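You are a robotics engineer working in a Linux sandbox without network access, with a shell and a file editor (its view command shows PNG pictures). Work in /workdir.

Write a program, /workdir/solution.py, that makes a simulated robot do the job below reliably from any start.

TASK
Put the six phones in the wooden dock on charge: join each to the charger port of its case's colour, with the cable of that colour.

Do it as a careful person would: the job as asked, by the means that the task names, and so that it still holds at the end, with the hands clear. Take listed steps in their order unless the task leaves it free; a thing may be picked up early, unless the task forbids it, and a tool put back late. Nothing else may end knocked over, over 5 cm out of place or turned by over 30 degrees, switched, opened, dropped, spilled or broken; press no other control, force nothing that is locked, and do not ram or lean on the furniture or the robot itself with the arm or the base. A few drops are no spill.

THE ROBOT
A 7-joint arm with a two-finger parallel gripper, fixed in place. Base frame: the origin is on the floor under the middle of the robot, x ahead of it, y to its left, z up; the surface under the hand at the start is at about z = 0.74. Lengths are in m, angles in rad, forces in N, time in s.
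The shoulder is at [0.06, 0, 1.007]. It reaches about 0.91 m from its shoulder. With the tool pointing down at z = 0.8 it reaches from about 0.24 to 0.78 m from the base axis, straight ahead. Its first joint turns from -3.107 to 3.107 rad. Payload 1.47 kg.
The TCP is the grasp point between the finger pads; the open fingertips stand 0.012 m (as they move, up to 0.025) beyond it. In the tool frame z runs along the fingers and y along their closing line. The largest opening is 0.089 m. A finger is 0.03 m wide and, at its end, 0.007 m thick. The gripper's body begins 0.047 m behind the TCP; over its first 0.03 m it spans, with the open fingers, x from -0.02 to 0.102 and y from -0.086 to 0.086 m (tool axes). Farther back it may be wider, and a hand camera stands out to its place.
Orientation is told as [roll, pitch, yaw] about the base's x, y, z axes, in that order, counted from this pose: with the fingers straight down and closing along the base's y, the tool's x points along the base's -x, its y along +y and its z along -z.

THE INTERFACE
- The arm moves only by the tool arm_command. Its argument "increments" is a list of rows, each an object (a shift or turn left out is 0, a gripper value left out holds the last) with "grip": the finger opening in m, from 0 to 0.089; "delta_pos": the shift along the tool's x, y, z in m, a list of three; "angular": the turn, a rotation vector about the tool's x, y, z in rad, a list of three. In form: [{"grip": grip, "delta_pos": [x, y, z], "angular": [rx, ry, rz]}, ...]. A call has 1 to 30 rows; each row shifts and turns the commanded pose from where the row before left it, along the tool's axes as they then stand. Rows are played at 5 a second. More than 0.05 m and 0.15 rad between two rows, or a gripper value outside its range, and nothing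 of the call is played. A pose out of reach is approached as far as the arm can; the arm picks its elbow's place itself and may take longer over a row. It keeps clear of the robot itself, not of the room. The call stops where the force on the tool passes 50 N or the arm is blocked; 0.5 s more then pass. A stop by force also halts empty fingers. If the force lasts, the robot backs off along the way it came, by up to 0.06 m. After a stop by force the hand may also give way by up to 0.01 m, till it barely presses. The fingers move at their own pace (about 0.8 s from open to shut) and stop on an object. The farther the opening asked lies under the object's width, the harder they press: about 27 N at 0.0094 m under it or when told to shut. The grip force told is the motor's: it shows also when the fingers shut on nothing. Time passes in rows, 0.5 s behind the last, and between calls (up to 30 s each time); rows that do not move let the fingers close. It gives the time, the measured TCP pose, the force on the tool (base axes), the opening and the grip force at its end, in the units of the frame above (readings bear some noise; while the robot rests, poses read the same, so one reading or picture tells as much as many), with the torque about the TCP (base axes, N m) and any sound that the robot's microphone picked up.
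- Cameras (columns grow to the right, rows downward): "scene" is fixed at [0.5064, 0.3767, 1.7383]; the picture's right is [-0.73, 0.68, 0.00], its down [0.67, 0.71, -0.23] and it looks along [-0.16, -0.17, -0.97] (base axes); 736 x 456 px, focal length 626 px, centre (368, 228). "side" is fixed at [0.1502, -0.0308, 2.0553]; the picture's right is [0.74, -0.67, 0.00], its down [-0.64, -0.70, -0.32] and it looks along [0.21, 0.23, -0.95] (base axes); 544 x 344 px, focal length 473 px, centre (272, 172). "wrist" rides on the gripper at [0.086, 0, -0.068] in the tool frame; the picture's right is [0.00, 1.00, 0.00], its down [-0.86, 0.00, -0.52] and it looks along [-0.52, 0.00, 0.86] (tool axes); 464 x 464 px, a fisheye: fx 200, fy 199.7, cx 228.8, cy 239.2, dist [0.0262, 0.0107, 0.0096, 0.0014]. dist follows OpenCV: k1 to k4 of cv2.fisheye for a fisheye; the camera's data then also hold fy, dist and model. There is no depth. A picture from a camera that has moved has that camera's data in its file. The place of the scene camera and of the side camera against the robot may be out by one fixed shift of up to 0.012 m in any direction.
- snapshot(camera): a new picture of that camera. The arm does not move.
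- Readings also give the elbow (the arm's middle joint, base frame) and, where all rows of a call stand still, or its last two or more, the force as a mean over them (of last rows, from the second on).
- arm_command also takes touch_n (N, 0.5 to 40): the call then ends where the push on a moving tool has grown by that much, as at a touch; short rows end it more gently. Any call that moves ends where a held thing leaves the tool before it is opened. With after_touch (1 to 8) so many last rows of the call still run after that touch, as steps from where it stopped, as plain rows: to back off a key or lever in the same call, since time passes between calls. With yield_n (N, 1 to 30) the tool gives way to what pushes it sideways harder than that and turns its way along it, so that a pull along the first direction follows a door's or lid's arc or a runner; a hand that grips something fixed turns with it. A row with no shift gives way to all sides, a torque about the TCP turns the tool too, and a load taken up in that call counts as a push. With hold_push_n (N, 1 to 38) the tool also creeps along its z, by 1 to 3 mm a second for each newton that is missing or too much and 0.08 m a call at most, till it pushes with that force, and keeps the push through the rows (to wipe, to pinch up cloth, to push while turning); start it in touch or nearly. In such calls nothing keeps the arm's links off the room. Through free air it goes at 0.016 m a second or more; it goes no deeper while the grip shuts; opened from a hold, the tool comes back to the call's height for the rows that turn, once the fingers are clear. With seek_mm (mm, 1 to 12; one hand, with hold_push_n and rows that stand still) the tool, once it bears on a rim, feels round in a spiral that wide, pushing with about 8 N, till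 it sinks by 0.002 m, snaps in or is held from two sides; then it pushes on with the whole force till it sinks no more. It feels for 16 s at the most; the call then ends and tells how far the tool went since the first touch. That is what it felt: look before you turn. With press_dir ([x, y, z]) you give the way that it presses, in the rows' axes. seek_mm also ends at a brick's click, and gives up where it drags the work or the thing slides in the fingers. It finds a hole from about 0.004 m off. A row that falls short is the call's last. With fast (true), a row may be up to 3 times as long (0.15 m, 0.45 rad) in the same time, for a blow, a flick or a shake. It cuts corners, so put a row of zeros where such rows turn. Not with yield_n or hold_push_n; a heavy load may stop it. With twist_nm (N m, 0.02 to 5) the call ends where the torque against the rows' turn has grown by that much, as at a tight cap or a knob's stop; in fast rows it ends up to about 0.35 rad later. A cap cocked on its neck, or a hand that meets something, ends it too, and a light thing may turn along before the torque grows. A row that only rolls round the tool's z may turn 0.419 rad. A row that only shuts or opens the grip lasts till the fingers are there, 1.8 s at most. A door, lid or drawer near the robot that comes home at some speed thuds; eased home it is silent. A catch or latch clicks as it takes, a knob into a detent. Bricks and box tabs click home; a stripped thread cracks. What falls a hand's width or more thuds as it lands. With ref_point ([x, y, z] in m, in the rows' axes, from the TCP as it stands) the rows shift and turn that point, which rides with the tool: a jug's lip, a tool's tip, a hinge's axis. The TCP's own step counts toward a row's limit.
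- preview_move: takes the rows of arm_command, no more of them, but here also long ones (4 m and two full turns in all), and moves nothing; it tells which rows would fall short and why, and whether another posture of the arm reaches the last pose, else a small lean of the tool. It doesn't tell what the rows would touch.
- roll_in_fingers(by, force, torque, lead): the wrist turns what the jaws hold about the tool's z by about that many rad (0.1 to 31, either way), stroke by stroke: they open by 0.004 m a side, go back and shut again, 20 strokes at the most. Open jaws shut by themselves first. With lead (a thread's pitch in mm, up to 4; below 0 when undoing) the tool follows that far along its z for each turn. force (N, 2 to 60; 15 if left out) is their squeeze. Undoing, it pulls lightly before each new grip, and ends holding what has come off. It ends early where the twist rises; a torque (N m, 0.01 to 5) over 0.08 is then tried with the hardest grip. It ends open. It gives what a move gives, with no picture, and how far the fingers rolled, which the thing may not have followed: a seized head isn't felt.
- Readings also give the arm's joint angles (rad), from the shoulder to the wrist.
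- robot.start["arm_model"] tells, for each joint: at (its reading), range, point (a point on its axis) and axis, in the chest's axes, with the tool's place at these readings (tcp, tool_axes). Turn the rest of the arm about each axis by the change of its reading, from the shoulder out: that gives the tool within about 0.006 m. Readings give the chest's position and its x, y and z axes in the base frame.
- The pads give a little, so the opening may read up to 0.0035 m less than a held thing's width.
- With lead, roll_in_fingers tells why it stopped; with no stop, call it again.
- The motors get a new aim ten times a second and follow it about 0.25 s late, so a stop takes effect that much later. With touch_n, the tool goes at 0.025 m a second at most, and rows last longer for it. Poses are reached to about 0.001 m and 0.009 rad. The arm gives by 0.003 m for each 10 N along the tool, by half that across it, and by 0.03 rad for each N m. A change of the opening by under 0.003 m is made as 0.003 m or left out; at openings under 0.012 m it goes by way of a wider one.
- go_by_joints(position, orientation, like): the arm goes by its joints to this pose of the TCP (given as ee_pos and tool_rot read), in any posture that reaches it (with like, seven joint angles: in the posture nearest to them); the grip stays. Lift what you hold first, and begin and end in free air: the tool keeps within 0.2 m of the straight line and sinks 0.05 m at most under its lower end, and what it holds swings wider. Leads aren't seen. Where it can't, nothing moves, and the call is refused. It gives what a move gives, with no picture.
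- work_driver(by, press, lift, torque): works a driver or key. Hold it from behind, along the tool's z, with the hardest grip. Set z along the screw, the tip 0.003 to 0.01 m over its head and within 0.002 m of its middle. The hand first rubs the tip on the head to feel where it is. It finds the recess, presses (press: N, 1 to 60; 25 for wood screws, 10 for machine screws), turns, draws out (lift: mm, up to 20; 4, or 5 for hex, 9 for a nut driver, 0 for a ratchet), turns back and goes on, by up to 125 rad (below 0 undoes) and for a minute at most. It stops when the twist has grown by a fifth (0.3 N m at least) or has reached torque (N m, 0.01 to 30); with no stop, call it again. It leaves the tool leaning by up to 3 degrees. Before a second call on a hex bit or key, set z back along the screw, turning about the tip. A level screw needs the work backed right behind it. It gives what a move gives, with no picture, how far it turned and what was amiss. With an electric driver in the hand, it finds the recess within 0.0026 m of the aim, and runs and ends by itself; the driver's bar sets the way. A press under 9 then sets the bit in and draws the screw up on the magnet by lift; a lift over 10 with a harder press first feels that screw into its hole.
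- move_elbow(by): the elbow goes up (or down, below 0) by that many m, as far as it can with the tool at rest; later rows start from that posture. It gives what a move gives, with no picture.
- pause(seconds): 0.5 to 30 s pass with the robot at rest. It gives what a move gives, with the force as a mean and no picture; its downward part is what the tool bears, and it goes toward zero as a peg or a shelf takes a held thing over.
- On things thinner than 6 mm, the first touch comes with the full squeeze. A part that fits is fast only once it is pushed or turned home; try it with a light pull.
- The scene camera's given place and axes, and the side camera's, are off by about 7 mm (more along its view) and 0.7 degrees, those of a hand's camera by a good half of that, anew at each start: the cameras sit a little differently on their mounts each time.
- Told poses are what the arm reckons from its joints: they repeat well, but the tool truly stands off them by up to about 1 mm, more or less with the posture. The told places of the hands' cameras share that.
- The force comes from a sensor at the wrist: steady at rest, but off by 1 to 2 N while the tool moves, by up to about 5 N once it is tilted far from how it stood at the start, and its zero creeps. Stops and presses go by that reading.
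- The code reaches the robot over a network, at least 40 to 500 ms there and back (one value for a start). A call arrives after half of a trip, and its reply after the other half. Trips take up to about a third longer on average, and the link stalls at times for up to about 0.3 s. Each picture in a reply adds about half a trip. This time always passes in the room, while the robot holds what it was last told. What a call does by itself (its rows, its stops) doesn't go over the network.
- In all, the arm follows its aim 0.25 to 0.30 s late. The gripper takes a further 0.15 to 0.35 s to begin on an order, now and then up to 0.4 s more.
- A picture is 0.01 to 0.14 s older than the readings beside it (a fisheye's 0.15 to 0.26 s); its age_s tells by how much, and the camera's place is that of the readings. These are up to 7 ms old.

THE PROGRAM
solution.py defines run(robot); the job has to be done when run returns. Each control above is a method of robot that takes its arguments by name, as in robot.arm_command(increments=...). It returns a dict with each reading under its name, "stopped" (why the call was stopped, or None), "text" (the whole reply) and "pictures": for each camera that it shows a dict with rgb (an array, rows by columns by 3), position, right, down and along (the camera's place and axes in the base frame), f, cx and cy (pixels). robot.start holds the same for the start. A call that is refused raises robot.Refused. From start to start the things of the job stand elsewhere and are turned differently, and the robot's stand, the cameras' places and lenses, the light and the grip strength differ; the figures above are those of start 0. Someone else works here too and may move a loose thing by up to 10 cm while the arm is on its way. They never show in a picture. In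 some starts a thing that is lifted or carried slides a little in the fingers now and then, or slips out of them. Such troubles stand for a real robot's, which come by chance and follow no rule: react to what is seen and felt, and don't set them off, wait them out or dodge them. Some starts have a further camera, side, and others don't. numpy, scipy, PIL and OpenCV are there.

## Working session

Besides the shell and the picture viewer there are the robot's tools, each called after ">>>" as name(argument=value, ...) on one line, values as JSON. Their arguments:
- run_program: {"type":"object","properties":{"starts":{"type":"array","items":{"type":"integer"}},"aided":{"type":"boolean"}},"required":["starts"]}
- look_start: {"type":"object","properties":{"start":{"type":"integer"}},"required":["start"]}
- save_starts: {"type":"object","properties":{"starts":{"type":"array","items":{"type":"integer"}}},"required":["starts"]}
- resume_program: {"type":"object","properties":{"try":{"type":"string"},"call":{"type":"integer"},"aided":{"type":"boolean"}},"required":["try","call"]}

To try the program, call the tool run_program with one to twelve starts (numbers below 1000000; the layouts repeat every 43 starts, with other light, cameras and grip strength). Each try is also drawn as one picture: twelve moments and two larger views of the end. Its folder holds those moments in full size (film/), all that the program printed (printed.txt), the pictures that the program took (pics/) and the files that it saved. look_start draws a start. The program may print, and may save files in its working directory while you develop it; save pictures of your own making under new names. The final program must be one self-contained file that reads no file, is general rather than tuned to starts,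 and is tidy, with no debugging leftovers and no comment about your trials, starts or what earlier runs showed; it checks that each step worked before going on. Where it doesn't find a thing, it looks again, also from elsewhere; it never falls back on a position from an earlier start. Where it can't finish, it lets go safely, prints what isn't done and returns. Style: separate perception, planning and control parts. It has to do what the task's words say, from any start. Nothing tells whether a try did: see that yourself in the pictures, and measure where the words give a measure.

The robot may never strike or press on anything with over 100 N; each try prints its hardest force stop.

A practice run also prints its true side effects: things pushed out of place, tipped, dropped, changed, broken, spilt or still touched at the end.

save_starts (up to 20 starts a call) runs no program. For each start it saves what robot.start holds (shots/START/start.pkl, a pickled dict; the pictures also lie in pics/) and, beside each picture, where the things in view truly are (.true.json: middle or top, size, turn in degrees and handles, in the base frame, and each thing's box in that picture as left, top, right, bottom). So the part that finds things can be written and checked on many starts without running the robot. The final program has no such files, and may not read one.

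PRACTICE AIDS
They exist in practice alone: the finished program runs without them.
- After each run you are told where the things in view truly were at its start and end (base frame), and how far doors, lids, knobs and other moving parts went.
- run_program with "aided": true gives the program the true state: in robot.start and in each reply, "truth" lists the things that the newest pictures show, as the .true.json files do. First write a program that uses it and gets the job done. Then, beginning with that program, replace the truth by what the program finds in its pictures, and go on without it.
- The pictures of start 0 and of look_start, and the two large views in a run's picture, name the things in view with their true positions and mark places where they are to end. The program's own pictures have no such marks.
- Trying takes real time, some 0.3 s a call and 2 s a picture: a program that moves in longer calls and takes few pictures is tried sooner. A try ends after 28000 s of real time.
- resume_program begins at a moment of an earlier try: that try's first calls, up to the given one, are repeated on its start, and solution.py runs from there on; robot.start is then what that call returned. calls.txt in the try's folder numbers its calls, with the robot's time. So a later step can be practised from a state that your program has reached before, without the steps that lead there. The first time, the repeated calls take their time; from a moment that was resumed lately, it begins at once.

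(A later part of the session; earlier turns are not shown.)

```bash
cd /workdir; cat src/c_dock.py
```

```text
# ======================================================================================
# Perception: the charger, the phones and the camera's mount
# ======================================================================================

def label_candidates(view):
    """Middles and long-side directions of strongly coloured patches of a label's size."""
    step = 0.002
    grid = plane_grid(np.array([*view.camera.p[:2], TABLE_Z + LABEL[2]]), [1, 0, 0], [0, 1, 0], 1.1, 1.1, step)
    rgb, seen = view.sample(grid)
    logs = log_colour(rgb)
    found = []
    for threshold in (0.45, 0.7):
        mask = ((logs.max(axis=2) - logs.min(axis=2) > threshold) & seen).astype(np.uint8)
        mask = cv2.morphologyEx(mask, cv2.MORPH_OPEN, disc(5))
        for contour in cv2.findContours(mask, cv2.RETR_LIST, cv2.CHAIN_APPROX_SIMPLE)[0]:
            (col, row), size, _ = cv2.minAreaRect(contour)
            if 0.018 < max(size) * step < 0.038 and 0.008 < min(size) * step < 0.024:
                found.append(grid[0, 0, :2] + np.array([col, row]) * step)
    return found


def name_colours(shades):
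    """Give each of six log colours, taken against the charger's grey, a different name."""
    shades = shades - np.minimum(shades.max(axis=1, keepdims=True) - SHADES["black"][0], 0.0)
    costs = np.linalg.norm(shades[:, None] - np.array([SHADES[colour] for colour in COLOURS]), axis=2)
    rows, names = linear_sum_assignment(costs)
    return [COLOURS[name] for name in names], costs[rows, names]


def read_labels(view, dock):
    """The log colours of the six labels and of the grey between them, or None if out of view."""
    middles = np.array([in_bay(LABEL, bay) for bay in range(BAYS)])[:, None]
    labels, labels_seen = view.sample(dock.apply(middles + [[0.0, y, 0.0] for y in (-0.005, 0.0, 0.005)]))
    gaps, gaps_seen = view.sample(dock.apply(
        middles[:-1] + [[x, y, 0.0] for x in (0.0, 0.006) for y in (-0.025, -0.045, -0.065)]))
    if not labels_seen.all() or gaps_seen.mean() < 0.7:
        return None
    return np.median(log_colour(labels), axis=1), np.median(log_colour(gaps[gaps_seen]), axis=0)


def find_dock(view, tolerance):
    """The rough dock frame from one picture of the whole charger, or None."""
    best, best_cost = None, tolerance
    for first, second in itertools.combinations(label_candidates(view), 2):
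        span = second - first
        bays = round(np.linalg.norm(span) / BAY_PITCH)
        if not 2 <= bays < BAYS or abs(np.linalg.norm(span) / (bays * BAY_PITCH) - 1) > 0.07:
            continue
        heading = np.arctan2(span[1], span[0]) + np.pi / 2
        if unit(heading) @ first < 0:
            heading += np.pi
        for bay in np.arange(bays / 2, BAYS - bays / 2 - 0.5):
            dock = level_pose(*(first + second) / 2, TABLE_Z, heading)
            dock = dock.shifted(-dock.R @ (in_bay(LABEL, bay) * [1, 1, 0]))
            reading = read_labels(view, dock)
            if reading is not None:
                costs = name_colours(reading[0] - reading[1])[1]
                if 0.5 * (costs.mean() + costs.max()) < best_cost:
                    best, best_cost = dock, 0.5 * (costs.mean() + costs.max())
    debug("dock cost", best_cost)  # DEV
    return best


def locate_mark(view, centre, right, down, size, search, strength, step=0.00025):
    """The pixel of a patch near centre on a known plane, or None; strength rates the picture's pixels."""
    rim = 12 * step
    grid = plane_grid(centre, right, down, size[0] + rim + 2 * search, size[1] + rim + 2 * search, step)
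    rgb, seen = view.sample(grid)
    values = strength(rgb)
    inner, outer = (tuple(int((side + extra) / step) | 1 for side in size) for extra in (0, rim))
    score = cv2.GaussianBlur(cv2.blur(values, inner) - cv2.blur(values, outer), (0, 0), 1.5)
    score[cv2.blur(seen.astype(np.float32), outer) < 0.999] = -np.inf
    reach = int(search / step)
    middle_row, middle_col = np.array(values.shape) // 2
    score = score[middle_row - reach:middle_row + reach + 1, middle_col - reach:middle_col + reach + 1]
    row, col = np.unravel_index(score.argmax(), score.shape)
    if min(row, col) == 0 or max(row, col) == 2 * reach or score[row - 1:row + 2, col - 1:col + 2].min() < 3.0:
        return None
    shift = [index - reach + 0.5 * (line[0] - line[2]) / (line[0] - 2 * line[1] + line[2] - 1e-9)
             for index, line in ((col, score[row, col - 1:col + 2]), (row, score[row - 1:row + 2, col]))]
    return view.project(centre + step * (shift[0] * right + shift[1] * down))


def locate_label(view, dock, bay, colour, search):
    """A label by its hue, or, a white or black one, by how much lighter or darker it is than its ground."""
    centre = dock.apply(in_bay(LABEL, bay))
    if np.linalg.norm(centre - view.camera.p) > 0.27:
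        return None

    def strength(rgb):
        likeness = log_colour(rgb) @ colour_axis(colour)
        return 100 * np.clip(likeness - np.median(likeness), -0.2, 0.6)

    return locate_mark(view, centre, dock.R[:, 0], dock.R[:, 1], LABEL_SIZE, search, strength, step=0.0007)


def locate_lamp(view, dock, bay, search):
    centre = dock.apply(in_bay(LAMP, bay))
    eye = dock.inverse().apply(view.camera.p)
    sight_at_phone_top = np.interp(PHONE_TOP, [LAMP[2], eye[2]], [LAMP[0], eye[0]])
    if np.linalg.norm(centre - view.camera.p) > 0.27 or sight_at_phone_top > PHONE_PORT[0] - 0.002:
        return None
    return locate_mark(view, centre, dock.R[:, 0], dock.R[:, 1], (0.003, 0.003), search,
                       lambda rgb: 2 * rgb[..., 1] - rgb[..., 0] * 0.5 - rgb[..., 2] * 0.5)


def locate_port(view, dock, point, shape, search):
    centre = dock.apply(point)
    ray = centre - view.camera.p
    if np.linalg.norm(ray) > 0.24 or ray @ dock.R[:, 0] < 0.35 * np.linalg.norm(ray):
        return None
    return locate_mark(view, centre, dock.R[:, 1], dock.R[:, 2], (shape.tip_width + 0.0006, shape.tip_height + 0.0006),
                       search, lambda rgb: -60 * np.log(np.maximum(rgb.max(axis=2), 0) + 20))


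def calibrate(views, dock, colours):
    """Fit the camera's mount and the dock frame to the charger's labels, lamps and ports in many views.

    Returns the mount and the dock frame, or None where too few of the marks agree.
    """
    def unpack(x):
        for view in views:
            view.set_mount(x[:6])
        return level_pose(*x[6:])

    def misfit(x, marks):
        frame = unpack(x)
        errors = [view.project(frame.apply(point)) - pixel for view, point, pixel in marks]
        return np.concatenate(errors + [x[:3] / 0.03, x[3:6] / 0.04, [(x[8] - TABLE_Z) / 0.003]])

    x = np.r_[np.zeros(6), dock.p, dock.heading]
    for search, scale in ((0.024, 3.0), (0.012, 1.0), (0.005, 0.6), (0.003, 0.3)):
        dock, marks = unpack(x), []
        for view, bay in itertools.product(views, range(BAYS)):
            port = in_bay(CHARGER_PORT, bay)
            if search > 0.01:
                found = [(in_bay(LABEL, bay), locate_label(view, dock, bay, colours[bay], search))]
            else:
                found = [(in_bay(LAMP, bay), locate_lamp(view, dock, bay, search)),
                         (port, locate_port(view, dock, port, WIDE, search))]
            marks += [(view, point, pixel) for point, pixel in found if pixel is not None]
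        if len(marks) < 8:
            return None
        fit = least_squares(misfit, x, args=(marks,), loss="cauchy", f_scale=scale, x_scale=0.001)
        x, errors = fit.x, np.linalg.norm(fit.fun[:-7].reshape(-1, 2), axis=1)
        debug("calibrate", len(marks), np.percentile(errors, [50, 90]).round(2), x.round(4))  # DEV
    agreeing = {round(point[1], 3) for (_, point, _), error in zip(marks, errors) if error < 1.0}
    return (x[:6], unpack(x)) if len(agreeing) == BAYS and np.median(errors) < 0.8 else None


def case_colours(views, dock, label_names):
    """The colour of the phone in each bay, from the rim of its case; a close call goes to the bay's label."""
    rim = np.array([[x, PHONE_PORT[1] + y, PHONE_TOP] for x in (0.042, 0.055, 0.07) for y in (-0.031, 0.031)])
    shades = []
    for bay in range(BAYS):
        points, samples = dock.apply(in_bay(rim, bay)), []
        for view in views:
            if np.linalg.norm(points.mean(axis=0) - view.camera.p) < 0.25:
                rgb, seen = view.sample(points[None])
                samples.extend(log_colour(rgb[seen]))
        shades.append(np.percentile(samples, 35, axis=0) if samples else np.full(3, np.nan))
    expected = np.array([SHADES[name] for name in label_names])
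    departure = np.array(shades) - expected
    shades = expected + 0.7 * np.nan_to_num(departure - np.nanmedian(departure, axis=0))
    debug("cases", name_colours(shades))  # DEV
    return name_colours(shades)[0]
```

```bash
cd /workdir; cat src/d_cables.py
```

```text
# ======================================================================================
# Perception: the cables. All places are in the dock frame.
# ======================================================================================

CELL = 0.001
MAP_X, MAP_Y = (-0.35, 0.0), (-0.68, 0.2)
MAP_SHAPE = (round((MAP_X[1] - MAP_X[0]) / CELL), round((MAP_Y[1] - MAP_Y[0]) / CELL))


def to_cells(points):
    """Column and row in the table map: the charger lies along its top."""
    points = np.asarray(points, float)
    return np.stack([MAP_Y[1] - points[..., 1], MAP_X[1] - points[..., 0]], axis=-1) / CELL


def from_cells(cols, rows):
    return np.stack([MAP_X[1] - np.asarray(rows) * CELL, MAP_Y[1] - np.asarray(cols) * CELL], axis=-1)


def map_points(height):
    rows, cols = np.indices(MAP_SHAPE)
    return np.dstack([from_cells(cols, rows), np.full(MAP_SHAPE, height)])


def look_up(image, points):
    cells = to_cells(points)
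    return map_coordinates(image, [cells[..., 1], cells[..., 0]], order=1)


def ramp(values, low, high):
    return np.clip((values - low) / (high - low), 0.0, 1.0)


def colour_layers(view, dock):
    """For each cable colour, how surely each pixel of a picture shows it (0 to 1)."""
    patch = plane_grid(np.array([-0.14, -0.26, 0.0]), [1, 0, 0], [0, 1, 0], 0.2, 0.56, 0.004)
    rgb, seen = view.sample(dock.apply(patch))
    mat = np.median(rgb[seen] if seen.any() else view.rgb[view.clear > 0], axis=0)
    filled = np.where(view.clear[..., None] > 0, np.minimum(view.rgb, 1.35 * mat), mat)
    ground = cv2.medianBlur(filled[::2, ::2].clip(0, 255).astype(np.uint8), 55)
    ground = log_colour(cv2.resize(ground.astype(np.float32), filled.shape[1::-1]))
    logs = log_colour(view.rgb)
    lighter = (logs - ground).mean(axis=2)
    tint = cv2.GaussianBlur(logs, (0, 0), 0.6) - (log_colour(mat) - MAT_TINT).astype(np.float32)
    tint -= tint.mean(axis=2, keepdims=True)
    saturation = np.linalg.norm(tint, axis=2) + 1e-6
    layers = {}
    for colour in COLOURS[:4]:
        hue = np.array(SHADES[colour], np.float32) - np.float32(np.mean(SHADES[colour]))
        along = tint @ hue / (hue @ hue)
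        along *= ramp(along * np.linalg.norm(hue) / saturation, 0.8, 0.9)
        peak = cv2.dilate(along, disc(7))
        layers[colour] = ramp(along / np.maximum(peak, 0.1), 0.5, 0.85) * ramp(peak, 0.28, 0.5)
    plain = 1 - ramp(saturation, 0.25, 0.36)
    bluer = cv2.GaussianBlur((logs - ground)[..., 2] - (logs - ground)[..., 0], (0, 0), 0.6)
    fringe = cv2.dilate(np.maximum(layers["blue"], layers["green"]), disc(7))
    layers["white"] = plain * ramp(lighter, 0.2, 0.6)
    layers["black"] = plain * (1 - fringe) * ramp(bluer - 0.04 * lighter, 0.07, 0.17) * ramp(lighter, 0.25, 0.05)
    return {colour: layer.astype(np.float32) for colour, layer in layers.items()}


@dataclass
class Sight:
    """A view of the cables, with its colour layers."""
    view: View
    dock: Pose

    def __post_init__(self):
        self.layers = colour_layers(self.view, self.dock)
        self.eye = self.dock.inverse().apply(self.view.camera.p)

    def project(self, points):
        return self.view.project(self.dock.apply(points))


def blend(sights, height, images_of):
    """A map of the table at a height, each place taken from the cameras most nearly above it."""
    points = map_points(height)
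    total, weights = 0.0, 1e-30
    for sight in sights:
        values, seen = sight.view.sample_pixels(sight.project(points), images_of(sight))
        offset = np.linalg.norm(points[..., :2] - sight.eye[:2], axis=2)
        weight = (seen * np.exp(-(offset / 0.06) ** 2).clip(1e-20))[..., None]
        total, weights = total + values * weight, weights + weight
    return (total / weights).astype(np.float32)


def find_mat(sights):
    """The low and high corner of the dark mat that the cables lie on."""
    logs = log_colour(blend(sights, 0.0, lambda sight: sight.view.rgb))
    shade = logs - np.median(logs[40:240, 200:700], axis=(0, 1))
    like = (shade.mean(axis=2) < 0.4) & (shade.mean(axis=2) > -1.0) & (np.ptp(shade, axis=2) < 0.12)
    like = cv2.morphologyEx(like.astype(np.uint8), cv2.MORPH_OPEN, disc(5))
    _, labels, stats, _ = cv2.connectedComponentsWithStats(like)
    mat = labels == 1 + stats[1:, cv2.CC_STAT_AREA].argmax()
    cols, rows = (np.flatnonzero(mat.sum(axis) > 0.4 * mat.sum(axis).max()) for axis in (0, 1))
    return from_cells(cols[-1], rows[-1]), from_cells(cols[0], max(rows[0], 0.018 / CELL))


def on_mat(points, mat, margin=0.0):
    points = np.asarray(points)[..., :2]
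    return ((points > mat[0] + margin) & (points < mat[1] - margin)).all(axis=-1)


def table_map(sights, mat):
    """One map of the table for each colour. White tells from its ground only on the mat."""
    maps = {}
    for names in (COLOURS[:3], COLOURS[3:]):
        merged = blend(sights, 0.005, lambda sight: np.dstack([sight.layers[name] for name in names]))
        maps.update(zip(names, np.moveaxis(merged.clip(0, 1), 2, 0).copy()))
    points = map_points(0.0)
    maps["white"] *= on_mat(points, mat, 0.006)
    maps["black"] *= (points[..., 0] > mat[0][0] - 0.012) & (points[..., 0] < mat[1][0])
    return {colour: image * (points[..., 0] > mat[0][0] - 0.018) for colour, image in maps.items()}


def near(maps, place, radius):
    inside = np.linalg.norm(map_points(0.0)[..., :2] - place, axis=2) < radius
    return {colour: image * inside for colour, image in maps.items()}


@dataclass
class Plug:
    colour: str
    shape: PlugShape
    pose: Pose
    score: float = 0.0

    @property
    def xy(self):
        return self.pose.p[:2]

    @property
    def roll(self):
        """The turn about its own axis from lying on a broad face, within a quarter turn."""
        return float(wrap(2 * np.arctan2(self.pose.R[2, 1], self.pose.R[2, 2])) / 2)

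    @property
    def pitch(self):
        return float(np.arcsin(self.pose.R[2, 0]))

    def point(self, along):
        return self.pose.apply([along, 0.0, 0.0])


def plug_template(shape, tip_alike):
    """Points around a plug seen from above, with weights: positive on it, negative beside it."""
    points = plane_grid(np.array([-0.006, 0.0, 0.0]), [1, 0, 0], [0, 1, 0], 0.07, 0.03, 0.001).reshape(-1, 3)
    along, across = points[:, 0], abs(points[:, 1])
    half_length, half_width = shape.length / 2, shape.width / 2
    outside = np.maximum(abs(along) - half_length, across - half_width)
    tip = (along > half_length) & (along < half_length + shape.tip_length + 0.001) & (across < shape.tip_width / 2 + 0.001)
    tail = (along < -half_length) & (across < 0.0035 + 0.15 * (-half_length - along))
    weights = np.where(outside < 0, 1.0, np.where((outside > 0.001) & (outside < 0.005) & ~tail, -0.8, 0.0))
    weights[tip & tip_alike] = 0.0
    weights[tail & (across < 0.0015) & (along > -half_length - 0.014)] = 1.0
    weights[(along > half_length + shape.tip_length + 0.002) & (across < 0.0015)] = -1.0
    return points[weights != 0, :2], weights[weights != 0]


def match_template(evidence, start, template):
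    """The best place and heading of a template near start, and its score (1 at the most)."""
    points, weights = template

    def rate(poses):
        cos, sin = np.cos(poses[:, 2:]), np.sin(poses[:, 2:])
        placed = np.stack([poses[:, :1] + cos * points[:, 0] - sin * points[:, 1],
                           poses[:, 1:2] + sin * points[:, 0] + cos * points[:, 1]], axis=-1)
        return (look_up(evidence, placed) @ weights + weights.sum()) / (2 * weights[weights > 0].sum())

    poses = np.array([[*(start + shift * unit(heading)), heading]
                      for heading in np.arange(24) * np.pi / 12 for shift in (-0.005, 0.0, 0.005)])
    steps = np.array(list(itertools.product((0, -1, 1), repeat=3))) * [1, 1, 60]
    results = []
    for pose in poses[np.argsort(-rate(poses))[:3]]:
        for size in (0.002, 0.002, 0.001, 0.001, 0.0005):
            scores = rate(pose + size * steps)
            pose = pose + size * steps[scores.argmax()]
        results.append((scores.max(), pose))
    return max(results, key=lambda result: result[0])


def plug_candidates(maps, colour):
    """For each thick patch of the colour, its best reading as a wide and as a narrow plug."""
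    own = maps[colour]
    hidden = np.max([maps[other] for other in COLOURS[:4] if other != colour], axis=0)
    evidence = np.maximum(2 * own - 1, hidden - 1).astype(np.float32)
    thickness = cv2.GaussianBlur(own, (0, 0), 4.0)
    candidates = []
    for _ in range(5):
        row, col = np.unravel_index(thickness.argmax(), thickness.shape)
        if thickness[row, col] < 0.5:
            break
        readings = {}
        for shape in (WIDE, NARROW):
            score, (x, y, heading) = match_template(evidence, from_cells(col, row),
                                                    plug_template(shape, colour in ("white", "black")))
            readings[shape] = Plug(colour, shape, level_pose(x, y, shape.height / 2, wrap(heading)), float(score))
        candidates.append(readings)
        best = max(readings.values(), key=lambda plug: plug.score)
        ends = [tuple(to_cells(best.point(along)).round().astype(int)) for along in (-0.012, 0.016)]
        cv2.line(thickness, *ends, 0.0, 16)
        cv2.circle(thickness, (int(col), int(row)), 8, 0.0, -1)
    return candidates


def find_plugs(maps, colour, seated):
    """The likeliest loose plugs of a colour by shape; seated gives the ports of those that are plugged in."""
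    shapes = [shape for shape in SHAPES if shape not in seated]
    candidates = [readings for readings in plug_candidates(maps, colour)
                  if all(np.linalg.norm(readings[WIDE].xy - port[:2] + [0.018, 0]) > 0.02 for port in seated.values())]
    best, best_score = {}, 0.0
    for choice in itertools.permutations(candidates + [None] * len(shapes), len(shapes)):
        plugs = {shape: readings[shape] for shape, readings in zip(shapes, choice) if readings}
        ends = [plug.xy for plug in plugs.values()] + [port[:2] for port in seated.values()]
        score = sum(plug.score - 0.5 for plug in plugs.values())
        if score > best_score and (len(ends) < 2 or 0.008 < np.linalg.norm(ends[0] - ends[1]) < CORD_LENGTH + 0.05):
            best, best_score = plugs, score
    return best


def trace_cord(maps, mat, colour, start, end):
    """The cord's path between two points, as the cheapest way through the map of its colour."""
    unsure = np.maximum(np.max(list(maps.values()), axis=0), ~on_mat(map_points(0.0), mat, 0.008))
    own = cv2.GaussianBlur(maps[colour], (0, 0), 1.0)
    cost = (1.0 + (1 - own) ** 2 * (100.0 - 88.0 * cv2.dilate(unsure.astype(np.float32), disc(3))))[::2, ::2]
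    index = np.arange(cost.size).reshape(cost.shape)
    pairs = [(index[:, :-1], index[:, 1:], 1.0), (index[:-1], index[1:], 1.0),
             (index[:-1, :-1], index[1:, 1:], 2 ** 0.5), (index[:-1, 1:], index[1:, :-1], 2 ** 0.5)]
    first, second = (np.concatenate([pair[k].ravel() for pair in pairs]) for k in (0, 1))
    lengths = np.concatenate([np.full(pair[0].size, pair[2]) for pair in pairs])
    graph = coo_matrix((lengths * (cost.flat[first] + cost.flat[second]), (first, second)), (cost.size, cost.size))
    source, node = (index[tuple(np.clip((to_cells(point)[::-1] / 2).round().astype(int), 0, np.array(cost.shape) - 1))]
                    for point in (end, start))
    before = dijkstra(graph.tocsr(), directed=False, indices=source, return_predecessors=True)[1]
    path = [node]
    while path[-1] != source:
        path.append(before[path[-1]])
    rows, cols = np.unravel_index(path, cost.shape)
    return from_cells(2 * cols, 2 * rows)


def soft_hull(outline, pixels):
    """1 inside the convex hull of the outline's points and 0 outside, with a soft edge."""
    corners = outline[cv2.convexHull(outline.astype(np.float32), returnPoints=False)[:, 0]]
    edges = np.roll(corners, -1, axis=0) - corners
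    inward = edges[:, ::-1] * [-1, 1] / np.linalg.norm(edges, axis=1, keepdims=True).clip(1e-9)
    depth = (pixels @ inward.T - (corners * inward).sum(axis=1)).min(axis=1)
    return 0.5 + 0.5 * np.tanh(depth / 1.1)


def plug_parts(shape):
    """Corner points of the body, the strain relief, the tip and the wedge that holds the cord."""
    length, width, height, bevel = shape.length / 2, shape.width / 2, shape.height / 2, 0.0026

    def prism(*sections):
        return np.array([[x, y * side, z * up] for x, y, z in sections for side in (1, -1) for up in (1, -1)])

    body = prism(*[(x, width - a, height - b) for x in (-length, length) for a, b in ((bevel, 0), (0, bevel))])
    relief = prism((-length, 0.0027, 0.002), (-length - 0.008, 0.0018, 0.0015))
    tip = prism(*[(x, shape.tip_width / 2 + 0.001, shape.tip_height / 2 + 0.001)
                  for x in (length - 0.0005, length + shape.tip_length + 0.002)])
    wedge = prism((-length - 0.007, 0.004, 0.004), (-length - 0.03, 0.014, 0.008))
    return body, relief, tip, wedge


def fit_plug(sights, guess, shape, roll):
    """Fit a plug's full pose to its outlines in several views. The score is 1 for a perfect fit."""
    body, relief, tip, wedge = plug_parts(shape)

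    def pose_of(x):
        return Pose(x[:3], Rotation.from_euler("ZYX", x[3:]).as_matrix())

    def window(sight, pose):
        around = np.zeros_like(sight.view.clear)
        outline = sight.project(pose.apply(np.sign(body) * (abs(body) + [0.007, 0.005, 0.004])))
        cv2.fillConvexPoly(around, cv2.convexHull(outline.round().astype(np.int32)), 1)
        rows, cols = np.nonzero(around & sight.view.clear)
        pixels = np.stack([cols, rows], axis=1)
        others = np.max([sight.layers[name][rows, cols] for name in COLOURS[:4] if name != guess.colour], axis=0)
        weight = (1 - others) * (1 - soft_hull(sight.project(pose.apply(wedge)), pixels))
        if guess.colour in ("white", "black"):
            weight *= 1 - soft_hull(sight.project(pose.apply(tip)), pixels)
        return pixels, sight.layers[guess.colour][rows, cols], weight

    def misfit(x, windows):
        pose, errors = pose_of(x), []
        for sight, (pixels, shown, weight) in zip(sights, windows):
            drawn = np.maximum(*(soft_hull(sight.project(pose.apply(part)), pixels) for part in (body, relief)))
            errors.append((drawn - shown) * weight)
        lowest = pose.apply(body)[:, 2].min()
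        return np.concatenate(errors + [[np.arctan(lowest / 0.002) * 3.0, x[4] / 0.2, np.sin(2 * x[5]) / 0.6]])

    x = np.r_[guess.xy, (shape.height * np.cos(roll) + shape.width * abs(np.sin(roll))) / 2, guess.pose.heading, 0.0, roll]
    for _ in range(3):
        windows = [window(sight, pose_of(x)) for sight in sights]
        fit = least_squares(misfit, x, args=(windows,), x_scale=[0.001] * 3 + [0.1] * 3, diff_step=None, max_nfev=12)
        x = fit.x
    area = sum((shown * weight).sum() for _, shown, weight in windows)
    return Plug(guess.colour, shape, pose_of(x), float(1 - 2 * fit.cost / max(area, 1.0)))


def measure_plug(sights, guess, shapes):
    """The best fit over the given shapes, whether the plug lies flat, leans or stands on its edge."""
    fits = [fit_plug(sights, guess, shape, roll) for shape in shapes for roll in (0.0, np.pi / 2)]
    debug("  fits", [(plug.shape.name, round(plug.roll, 2), round(plug.score, 3)) for plug in fits])  # DEV
    return max(fits, key=lambda plug: plug.score)


@dataclass
class Cable:
    colour: str
    plugs: dict
    cord: np.ndarray


@dataclass
class Table:
    """What one survey shows: a map for each colour, and the loose plugs and cord of each cable."""
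    maps: dict
    cables: dict


def read_table(sights, mat, seated):
    """The table in a survey's pictures; seated gives, for each colour, the ports of the plugs that are in."""
    maps = table_map(sights, mat)
    cables = {}
    for colour in COLOURS:
        plugs = find_plugs(maps, colour, seated[colour])
        ends = ([plug.point(-plug.shape.length / 2) for plug in plugs.values()]
                + [port - [0.035, 0, 0] for port in seated[colour].values()])
        cord = trace_cord(maps, mat, colour, *ends) if plugs and len(ends) == 2 else np.zeros((0, 2))
        cables[colour] = Cable(colour, plugs, cord)
    return Table(maps, cables)


def plug_shown(sight, plug):
    """The share of a plug's top that a picture shows in the plug's colour; 1 where the dock hides it."""
    top = plug.pose.apply(plane_grid(np.zeros(3), [1, 0, 0], [0, 1, 0], plug.shape.length - 0.006, 0.004, 0.001))
    shown, seen = sight.view.sample_pixels(sight.project(top), sight.layers[plug.colour])
    rays = sight.eye - top
    for front, height in ((-0.004, LABEL[2]), (PHONE_PORT[0] - 0.02, PHONE_TOP)):
        seen &= top[..., 0] + rays[..., 0] * (height - top[..., 2]) / rays[..., 2] < front
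    return float(shown[seen].mean()) if seen.mean() > 0.3 else 1.0


def plug_edges(view, pose, colour, shape, shifts):
    """How strongly a picture shows a plug's rear edge and its sides, were it drawn back from a pose by each shift."""
    half = shape.width / 2
    strip = plane_grid(np.array([-0.02, 0.0, shape.height / 2 - 0.001]), [1, 0, 0], [0, 1, 0], 0.08, 0.03, 0.0005)
    bluer_than_shaded_mat = np.array([-2.0, 0.0, 2.0]) * (colour == "black" and shape is WIDE)
    likeness = log_colour(view.sample(pose.apply(strip))[0]) @ (colour_axis(colour) + bluer_than_shaded_mat)
    along, across = strip[0, :, 0] + shape.length / 2, strip[:, 0, 1]

    def bands(low, high):
        return np.array([likeness[(side * across > low) & (side * across < high)].mean(axis=0) for side in (1, -1)])

    def stretch(profiles, low, high):
        return np.array([profiles[:, (along + shift > low) & (along + shift < high)].mean(axis=1) for shift in shifts])

    body, beside = bands(0.003, half - 0.001), bands(half + 0.0025, half + 0.006)
    rear = stretch(body, 0.0, 0.004) - stretch(body, -0.004, 0.0)
    return rear.min(axis=1), stretch(body - beside, 0.001, 0.008).mean(axis=1)


def drawn_out(view, seat, colour, shape):
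    """How far a plug stands back from its seat; None where it is not in its port."""
    shifts = np.arange(-0.003, 0.026 if shape is NARROW else 0.011, 0.0005)
    rear, sides = plug_edges(view, seat, colour, shape, shifts)
    best = np.argmax(rear + 0.3 * sides)
    debug("seat", colour, shape.name, round(shifts[best] * 1000, 1), round(min(rear[best], sides[best]), 2), 1)  # DEV
    return float(shifts[best]) if min(rear[best], sides[best]) > 0.2 else None


def has_slid(view, pose, colour, shape):
    """Whether a held plug's rear edge shows far from where it was taken."""
    shifts = np.arange(-0.02, 0.012, 0.0005)
    rear = plug_edges(view, pose, colour, shape, shifts)[0]
    debug("held", colour, shape.name, round(shifts[rear.argmax()] * 1000, 1), rear.max().round(2), rear[abs(shifts) < 0.004].max().round(2))  # DEV
    return rear.max() > 0.3 and rear[abs(shifts) < 0.005].max() < 0.4 * rear.max()
```

```bash
cd /workdir; cat src/e_plan.py src/f_arm.py
```

```text
# ======================================================================================
# Planning: grips and reach
# ======================================================================================

def within_reach(hand):
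    return np.linalg.norm(hand.p - WRIST_TO_TCP * hand.R[:, 2] - SHOULDER) <= WRIST_REACH


def leaned(hand):
    """The hand's pose, leaned back toward the robot as far as its reach demands."""
    outward = (hand.p - SHOULDER) * [1, 1, 0]
    axis = np.cross(outward, [0.0, 0.0, 1.0]) / np.linalg.norm(outward)
    poses = [Pose(hand.p, turn(axis * angle) @ hand.R) for angle in np.arange(0.0, 0.9, 0.02)]
    return next((pose for pose in poses if within_reach(pose)), poses[-1])


def resting_pose(plug):
    """A measured plug's pose as the closing fingers will line it up, with small errors in height and pitch taken out."""
    shape = plug.shape
    pitch = 0.0 if -0.1 < plug.pitch < 0.17 else plug.pitch
    lowest = max(shape.height / 2 + shape.length / 2 * abs(np.sin(pitch)),
                 shape.tip_height / 2 - (shape.length / 2 + shape.tip_length) * np.sin(pitch))
    height = lowest if plug.pose.p[2] < lowest + 0.003 else plug.pose.p[2] - 0.001
    return Pose(np.array([*plug.xy, height]), about_z(plug.pose.heading) @ turn([0.0, -pitch, 0.0]))


def grip_on(shape, lying, tilt):
    """The hand in the frame of a plug that it holds by its sides, clear of its front and of what it lies on."""
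    hand = hand_pose(0.0, 0.0, 0.0, 0.0, tilt)
    corner = np.array([shape.length / 2 - FINGER_SETBACK, 0.0, -shape.height / 2])
    hand = hand.shifted(corner - hand.R @ [FINGER_HALF_WIDTH, 0.0, FINGER_REACH])
    ends = [[side * FINGER_HALF_WIDTH, 0.0, FINGER_REACH] for side in (1, -1)]
    ground = lying.apply([[side * shape.length / 2, 0.0, -shape.height / 2] for side in (1, -1)])[:, 2].min()
    return hand.shifted([0.0, 0.0, max(ground + 0.0008 - (lying @ hand).apply(ends)[:, 2].min(), 0.0)])


def plan_grip(shape, lying, goals):
    """The least tilted grip that reaches a plug where it lies and at its goals, and the hand's pose for taking it.

    For the taking alone the hand may also roll a little: the closing fingers line the plug up.
    """
    tilts = max(-np.arcsin(lying.R[2, 0]), 0.0) + np.arange(0.0, 0.5, 0.025)
    for tilt, roll in sorted(itertools.product(tilts, (0.0, 0.08, -0.08, 0.16, -0.16)),
                             key=lambda pair: pair[0] + 1.5 * abs(pair[1])):
        grip = grip_on(shape, lying, tilt)
        taking = lying @ Pose(np.array([0.0, 0.0, 0.012 * abs(roll)]), turn([roll, 0.0, 0.0])) @ grip
        if within_reach(taking) and all(within_reach(goal @ grip) for goal in goals):
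            break
    return grip, taking


# ======================================================================================
# Planning: which cable next, and where to lay it. Costs are in units of one parking move.
# ======================================================================================

SPREAD = np.array([0.0, 0.044])
HANDLE_COSTS = {WIDE: 0.0, CORD: 1.4, NARROW: 2.6}
MOST_MOVES = 10


def seat_of(ports, colour, shape):
    return level_pose(*ports[colour, shape] - [shape.length / 2, 0.0, 0.0], 0.0)


def patch(pose, along, across, step=0.001):
    """The points of a rectangle, given by its limits in a pose's frame."""
    grid = np.meshgrid(np.arange(*along, step), np.arange(*across, step), [0.0])
    return pose.apply(np.stack(grid, axis=-1).reshape(-1, 3))


def finger_prints(plug, step=0.001):
    """The two patches of table that the fingers come down on."""
    shape = plug.shape
    pose = level_pose(*plug.pose.p, plug.pose.heading)
    along = (shape.length / 2 - 0.033, shape.length / 2 - 0.002)
    across = (shape.width / 2 + 0.002, shape.width / 2 + FINGER_THICKNESS + 0.005)
    left = patch(level_pose(0.0, 0.0, 0.0, 0.0), along, across, step)
    return pose.apply(np.vstack([left, left * [1, -1, 1]]))


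def covered_area(image, points):
    return float(look_up(image, points).sum())


def hindrance(table, plug, other):
    """The cost of lifting a cable by this plug while the cable of another colour lies where it does."""
    own, others, shape = table.maps[plug.colour], table.maps[other], plug.shape
    body = patch(plug.pose, (-shape.length / 2 - 0.015, shape.length / 2), (-shape.width / 2, shape.width / 2))
    cord = table.cables[plug.colour].cord
    on_top = np.maximum(look_up(others, cord) - look_up(own, cord), 0).sum() if len(cord) else 0.0
    return (3.0 * ramp(covered_area(others, finger_prints(plug)), 8, 60)
            + 3.0 * ramp(covered_area(others, body), 15, 50) + 1.3 * ramp(on_top, 0.2, 1.2))


def in_loop(points, ports, colour):
    """Which of the points lie under the loop that a cable makes once it is plugged in."""
    left, right = ports[colour, WIDE][1] + 0.008, ports[colour, NARROW][1] - 0.022
    return (points[:, 0] > -0.145) & (points[:, 1] < left) & (points[:, 1] > right)


def loop_hindrance(cable, handle, ports, other):
    """The cost of lifting a cable by a plug once the cable of another colour is plugged in."""
    trailing = [plug.pose.p for plug in cable.plugs.values() if plug is not handle]
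    return (3.0 * ramp(in_loop(finger_prints(handle), ports, other).mean(), 0.0, 0.15)
            + 0.5 * in_loop(np.reshape(trailing, (-1, 3)), ports, other).sum())


def landing_cost(table, ports, colour, other):
    """The cost of laying a narrow plug beside its cable's charger port while another cable lies where it does."""
    pose = level_pose(*(ports[colour, WIDE][:2] - SPREAD), 0.0, 0.0)
    inner = covered_area(table.maps[other], patch(pose, (-0.06, -0.005), (-0.018, 0.022)))
    outer = covered_area(table.maps[other], patch(pose, (-0.075, -0.005), (-0.026, 0.03)))
    return 2.0 * ramp(inner, 5, 60) + 0.8 * ramp(outer, 5, 200)


@dataclass
class Record:
    """What has been done with one cable: its plugs that are in, and what went wrong since it was last laid out."""
    seated: set = field(default_factory=set)
    faults: Counter = field(default_factory=Counter)
    tried: list = field(default_factory=list)
    moves: int = 0


@dataclass
class Step:
    """What to do next, with which handle; a parked cable is lowered at place and its handle let go at rest."""
    kind: str
    handle: Plug
    place: np.ndarray = None
    rest: np.ndarray = None


def choose_step(table, ports, records):
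    """Finish a cable that is half in; else begin on a loose one; else lay out anew one that is stuck half in."""
    half_in = {colour: next(shape for shape in SHAPES if shape not in record.seated)
               for colour, record in records.items() if len(record.seated) == 1}
    for colour, shape in half_in.items():
        if shape in table.cables[colour].plugs and records[colour].faults[shape] < (2 if shape is NARROW else 5):
            return Step("join", table.cables[colour].plugs[shape])
    redos = [Step("redo", Plug(colour, WIDE, seat_of(ports, colour, WIDE))) for colour, shape in half_in.items()
             if shape is NARROW and records[colour].moves < MOST_MOVES]
    return step_for_loose(table, ports, records) or next(iter(redos), None)


def cord_handle(maps, colour, near_to, toward, tried=()):
    """A straight stretch of cord near a place with room for the fingers, pointing toward a point; or None."""
    own, everything = cv2.dilate(maps[colour], disc(3)), np.max(list(maps.values()), axis=0)
    rows, cols = np.nonzero(maps[colour][::2, ::2] > 0.5)
    places = from_cells(2 * cols, 2 * rows)
    places = places[places[:, 0] < -0.04]
    if len(places) == 0:
        return None
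    away = 4.0 * np.linalg.norm(places - near_to, axis=1)
    away += sum(np.linalg.norm(places - place, axis=1) < 0.02 for place in tried)
    best, best_cost = None, np.inf
    for heading in np.arange(24) * np.pi / 24:
        stretch = Plug(colour, CORD, level_pose(0.0, 0.0, 0.0, heading))
        line = patch(stretch.pose, (-0.012, 0.0121), (0.0, 0.001), 0.002)[:, :2]
        prints = finger_prints(stretch, step=0.002)[:, :2]
        shown, covered = (look_up(image, places[:, None] + points).mean(axis=1)
                          for image, points in ((own, line), (everything, prints)))
        costs = np.where(shown > 0.6, away + 2.0 * (1 - shown) + 12.0 * covered, np.inf)
        if costs.min() < best_cost:
            place, best_cost = places[costs.argmin()], costs.min()
            best = level_pose(*place, 0.0008, heading + np.pi * (unit(heading) @ (toward(place) - place) < 0))
    return best and Plug(colour, CORD, best)


def choose_handle(table, colour, record):
    """What to lift a loose cable by: its wide plug, and where that fails its cord or its narrow plug."""
    if record.moves >= MOST_MOVES:
        return None
    plugs = table.cables[colour].plugs
    ends = [plugs[shape].xy for shape in SHAPES if shape in plugs] or [np.array([0.0, -0.25])]
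    for shape in sorted(HANDLE_COSTS, key=lambda shape: HANDLE_COSTS[shape] + record.faults[shape]):
        if record.faults[shape] < 4:
            handle = plugs.get(shape) if shape is not CORD else cord_handle(
                table.maps, colour, ends[0], lambda place: min(ends, key=lambda end: np.linalg.norm(end - place)), record.tried)
            if handle:
                return handle
    return None


def step_for_loose(table, ports, records):
    """The first step of the cheapest way to plug in all loose cables, parking some out of the way first."""
    unplugged = [colour for colour in COLOURS if not records[colour].seated]
    handles = {colour: choose_handle(table, colour, records[colour]) for colour in unplugged}
    loose = frozenset(colour for colour in unplugged if handles[colour])
    stuck = frozenset(unplugged) - loose
    pairs = [(a, b) for a in loose for b in unplugged if a != b]
    hinder = {(a, b): hindrance(table, handles[a], b) for a, b in pairs}
    looped = {(a, b): loop_hindrance(table.cables[a], handles[a], ports, b) for a, b in pairs}
    crowd = {(a, b): landing_cost(table, ports, a, b) for a, b in pairs}

    @functools.lru_cache(maxsize=None)
    def cheapest(lying, parked):
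        options = [] if lying or parked else [(0.0, None)]
        for colour in sorted(lying | parked):
            others, record, lift = lying - {colour}, records[colour], 0.0
            if colour in lying:
                lift = (sum(hinder[colour, other] for other in others | stuck)
                        + sum(looped[colour, other] for other in loose - lying - parked)
                        + 0.3 * (sum(record.faults.values()) + (handles[colour].shape is not WIDE)) * len(others))
                parking = 1.0 + 1.5 * record.moves + 0.01 * len(others)
                options.append((lift + parking + cheapest(others, parked | {colour})[0], ("park", colour)))
            if colour in parked or handles[colour].shape is WIDE:
                landing = sum(crowd[colour, other] for other in others | stuck)
                options.append((lift + landing + cheapest(others, parked - {colour})[0], ("join", colour)))
        return min(options, key=lambda option: option[0])

    cost, first = cheapest(loose, frozenset())
    debug("plan", round(cost, 2), first)  # DEV
    if first is None:
        return None
    kind, colour = first
    handle = handles[colour]
    if kind == "join":
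        return Step(kind, handle)
    place = parking_place(table, ports, handle)
    return Step(kind, handle, place, resting_place(table, handle, place))


def parking_place(table, ports, handle):
    """A place for the plug that a cable is lifted by, such that its wide plug lies clear of all loops to come."""
    rest = [colour for colour in COLOURS if colour != handle.colour]
    others = np.max([table.maps[colour] for colour in rest], axis=0)
    wides = [table.cables[colour].plugs[WIDE] for colour in rest if WIDE in table.cables[colour].plugs]

    def cost(place):
        pose = level_pose(*place, 0.0, 0.0)
        wide = patch(pose, (-0.03, 0.028), (-0.025, 0.025), 0.002)
        whole = patch(pose, (-0.14, 0.025), (-0.058, 0.014), 0.002)
        buried = [abs(other.xy - place + [0.055, 0.022]) < [0.11, 0.06] for other in wides]
        return (sum(3.0 * ramp(in_loop(wide, ports, colour).mean(), 0.0, 0.1) for colour in rest)
                + 3.0 * ramp(4 * covered_area(others, wide), 5, 150) + 1.5 * ramp(4 * covered_area(others, whole), 10, 400)
                + 3.0 * sum(np.all(inside) for inside in buried)
                + np.linalg.norm(place - handle.xy) + 2.0 * abs(place[0] + 0.14))

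    places = [np.array([x, y]) for x in (-0.12, -0.15, -0.175) for y in np.arange(-0.5, 0.041, 0.01)]
    debug("parking", min(map(cost, places)))  # DEV
    return min(places, key=cost)


def resting_place(table, handle, place):
    """Where to let go of a cable's cord or narrow plug: off to the side, away from the rest of the cable."""
    if handle.shape is WIDE:
        return place
    rest = handle.pose.inverse().apply(map_points(0.0)[table.maps[handle.colour] > 0.5])
    return place - [0.03 * (handle.shape is CORD), 0.04 * np.sign(rest[:, 1].sum())]

# ======================================================================================
# Control: the arm
# ======================================================================================

TOOL_AT_REST = np.diag([-1.0, 1.0, -1.0])


class Arm:
    """Moves the hand to poses in the base frame, keeping track of the pose last commanded."""

    def __init__(self, robot):
        self.robot = robot
        self.reading = robot.start
        self.aim = self.pose

    @property
    def pose(self):
        turned = Rotation.from_euler("xyz", self.reading["tool_rot"]).as_matrix()
        return Pose(np.array(self.reading["ee_pos"], float), turned @ TOOL_AT_REST)

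    @property
    def gap(self):
        return self.reading["finger_gap"]

    @property
    def force(self):
        return np.array(self.reading["contact_force"], float)

    def heard(self, sound):
        return any("heard" in line and sound in line for line in self.reading["text"].splitlines())

    def picture(self):
        return self.robot.snapshot(camera="wrist")["pictures"]["wrist"]

    def unfold(self, target):
        """Go to a pose by the joints, into a posture with the elbow up and the wrist untwisted."""
        bearing = np.arctan2(*(target.p - SHOULDER)[1::-1])
        posture = [bearing, 0.0, 0.0, 1.9, 0.0, 1.2, wrap(bearing - target.heading)]
        angles = Rotation.from_matrix(target.R @ TOOL_AT_REST).as_euler("xyz")
        try:
            self.reading = self.robot.go_by_joints(position=target.p.tolist(), orientation=angles.tolist(),
                                                   like=[float(angle) for angle in posture])
            self.aim = self.pose if self.reading["stopped"] else target
        except self.robot.Refused:
            self.move(target, rest=2)

    def play(self, poses, rest=0, grip=None, **options):
        """Go through the poses, one a row. Returns False where the arm was stopped on the way."""
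        poses = list(poses)
        poses += [poses[-1] if poses else self.aim] * rest
        for first in range(0, len(poses), 30):
            rows = []
            for pose in poses[first:first + 30]:
                step, self.aim = self.aim.inverse() @ pose, pose
                rows.append({"delta_pos": step.p.tolist(), "angular": turn_vector(step.R).tolist()})
            if grip is not None:
                rows[0]["grip"] = float(grip)
            self.reading = self.robot.arm_command(increments=rows, **options)
            if self.reading["stopped"] or "hold_push_n" in options:
                self.aim = self.pose
                return not self.reading["stopped"]
        return True

    def path(self, start, target, step=0.045, eased=False):
        """Poses along the straight line; the hand turns by the way that keeps its last joint in range."""
        bearings = [np.arctan2(*(pose.p - SHOULDER)[1::-1]) for pose in (start, target)]
        headings = [bearing + wrap(pose.heading - bearing) for bearing, pose in zip(bearings, (start, target))]
        swing = headings[1] - headings[0]
        lean = turn_vector(start.R.T @ about_z(-swing) @ target.R)
        length = max(np.linalg.norm(target.p - start.p) / step, (abs(swing) + np.linalg.norm(lean)) / 0.14, 1e-6)
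        shares = np.linspace(0.0, 1.0, 1 + int(np.ceil(max(2 * length, 5) if eased else length)))[1:]
        if eased:
            shares -= np.sin(2 * np.pi * shares) / (2 * np.pi)
        return [Pose(start.p + share * (target.p - start.p), about_z(share * swing) @ start.R @ turn(share * lean))
                for share in shares]

    def move(self, *targets, step=0.045, eased=False, **options):
        legs = [self.path(start, target, step, eased) for start, target in zip((self.aim,) + targets, targets)]
        return self.play(itertools.chain(*legs), **options)

    def settle(self, target, **options):
        """Move through free air, and then take out what error the readings show."""
        moved = self.move(target, rest=2, **options)
        for _ in range(2):
            error = target.inverse() @ self.pose
            if not moved or (np.linalg.norm(error.p) < 0.0008 and np.linalg.norm(turn_vector(error.R)) < 0.012):
                break
            self.aim = self.pose
            moved = self.move(target, rest=2)
        return moved

        self.reading = self.robot.arm_command(increments=[{"grip": float(opening)}])

    def rise(self, height, **options):
        """Straight up to a height, unless the hand is there already."""
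        if self.aim.p[2] < height - 0.002:
            self.move(leaned(self.aim.shifted([0.0, 0.0, height - self.aim.p[2]])), **options)
```

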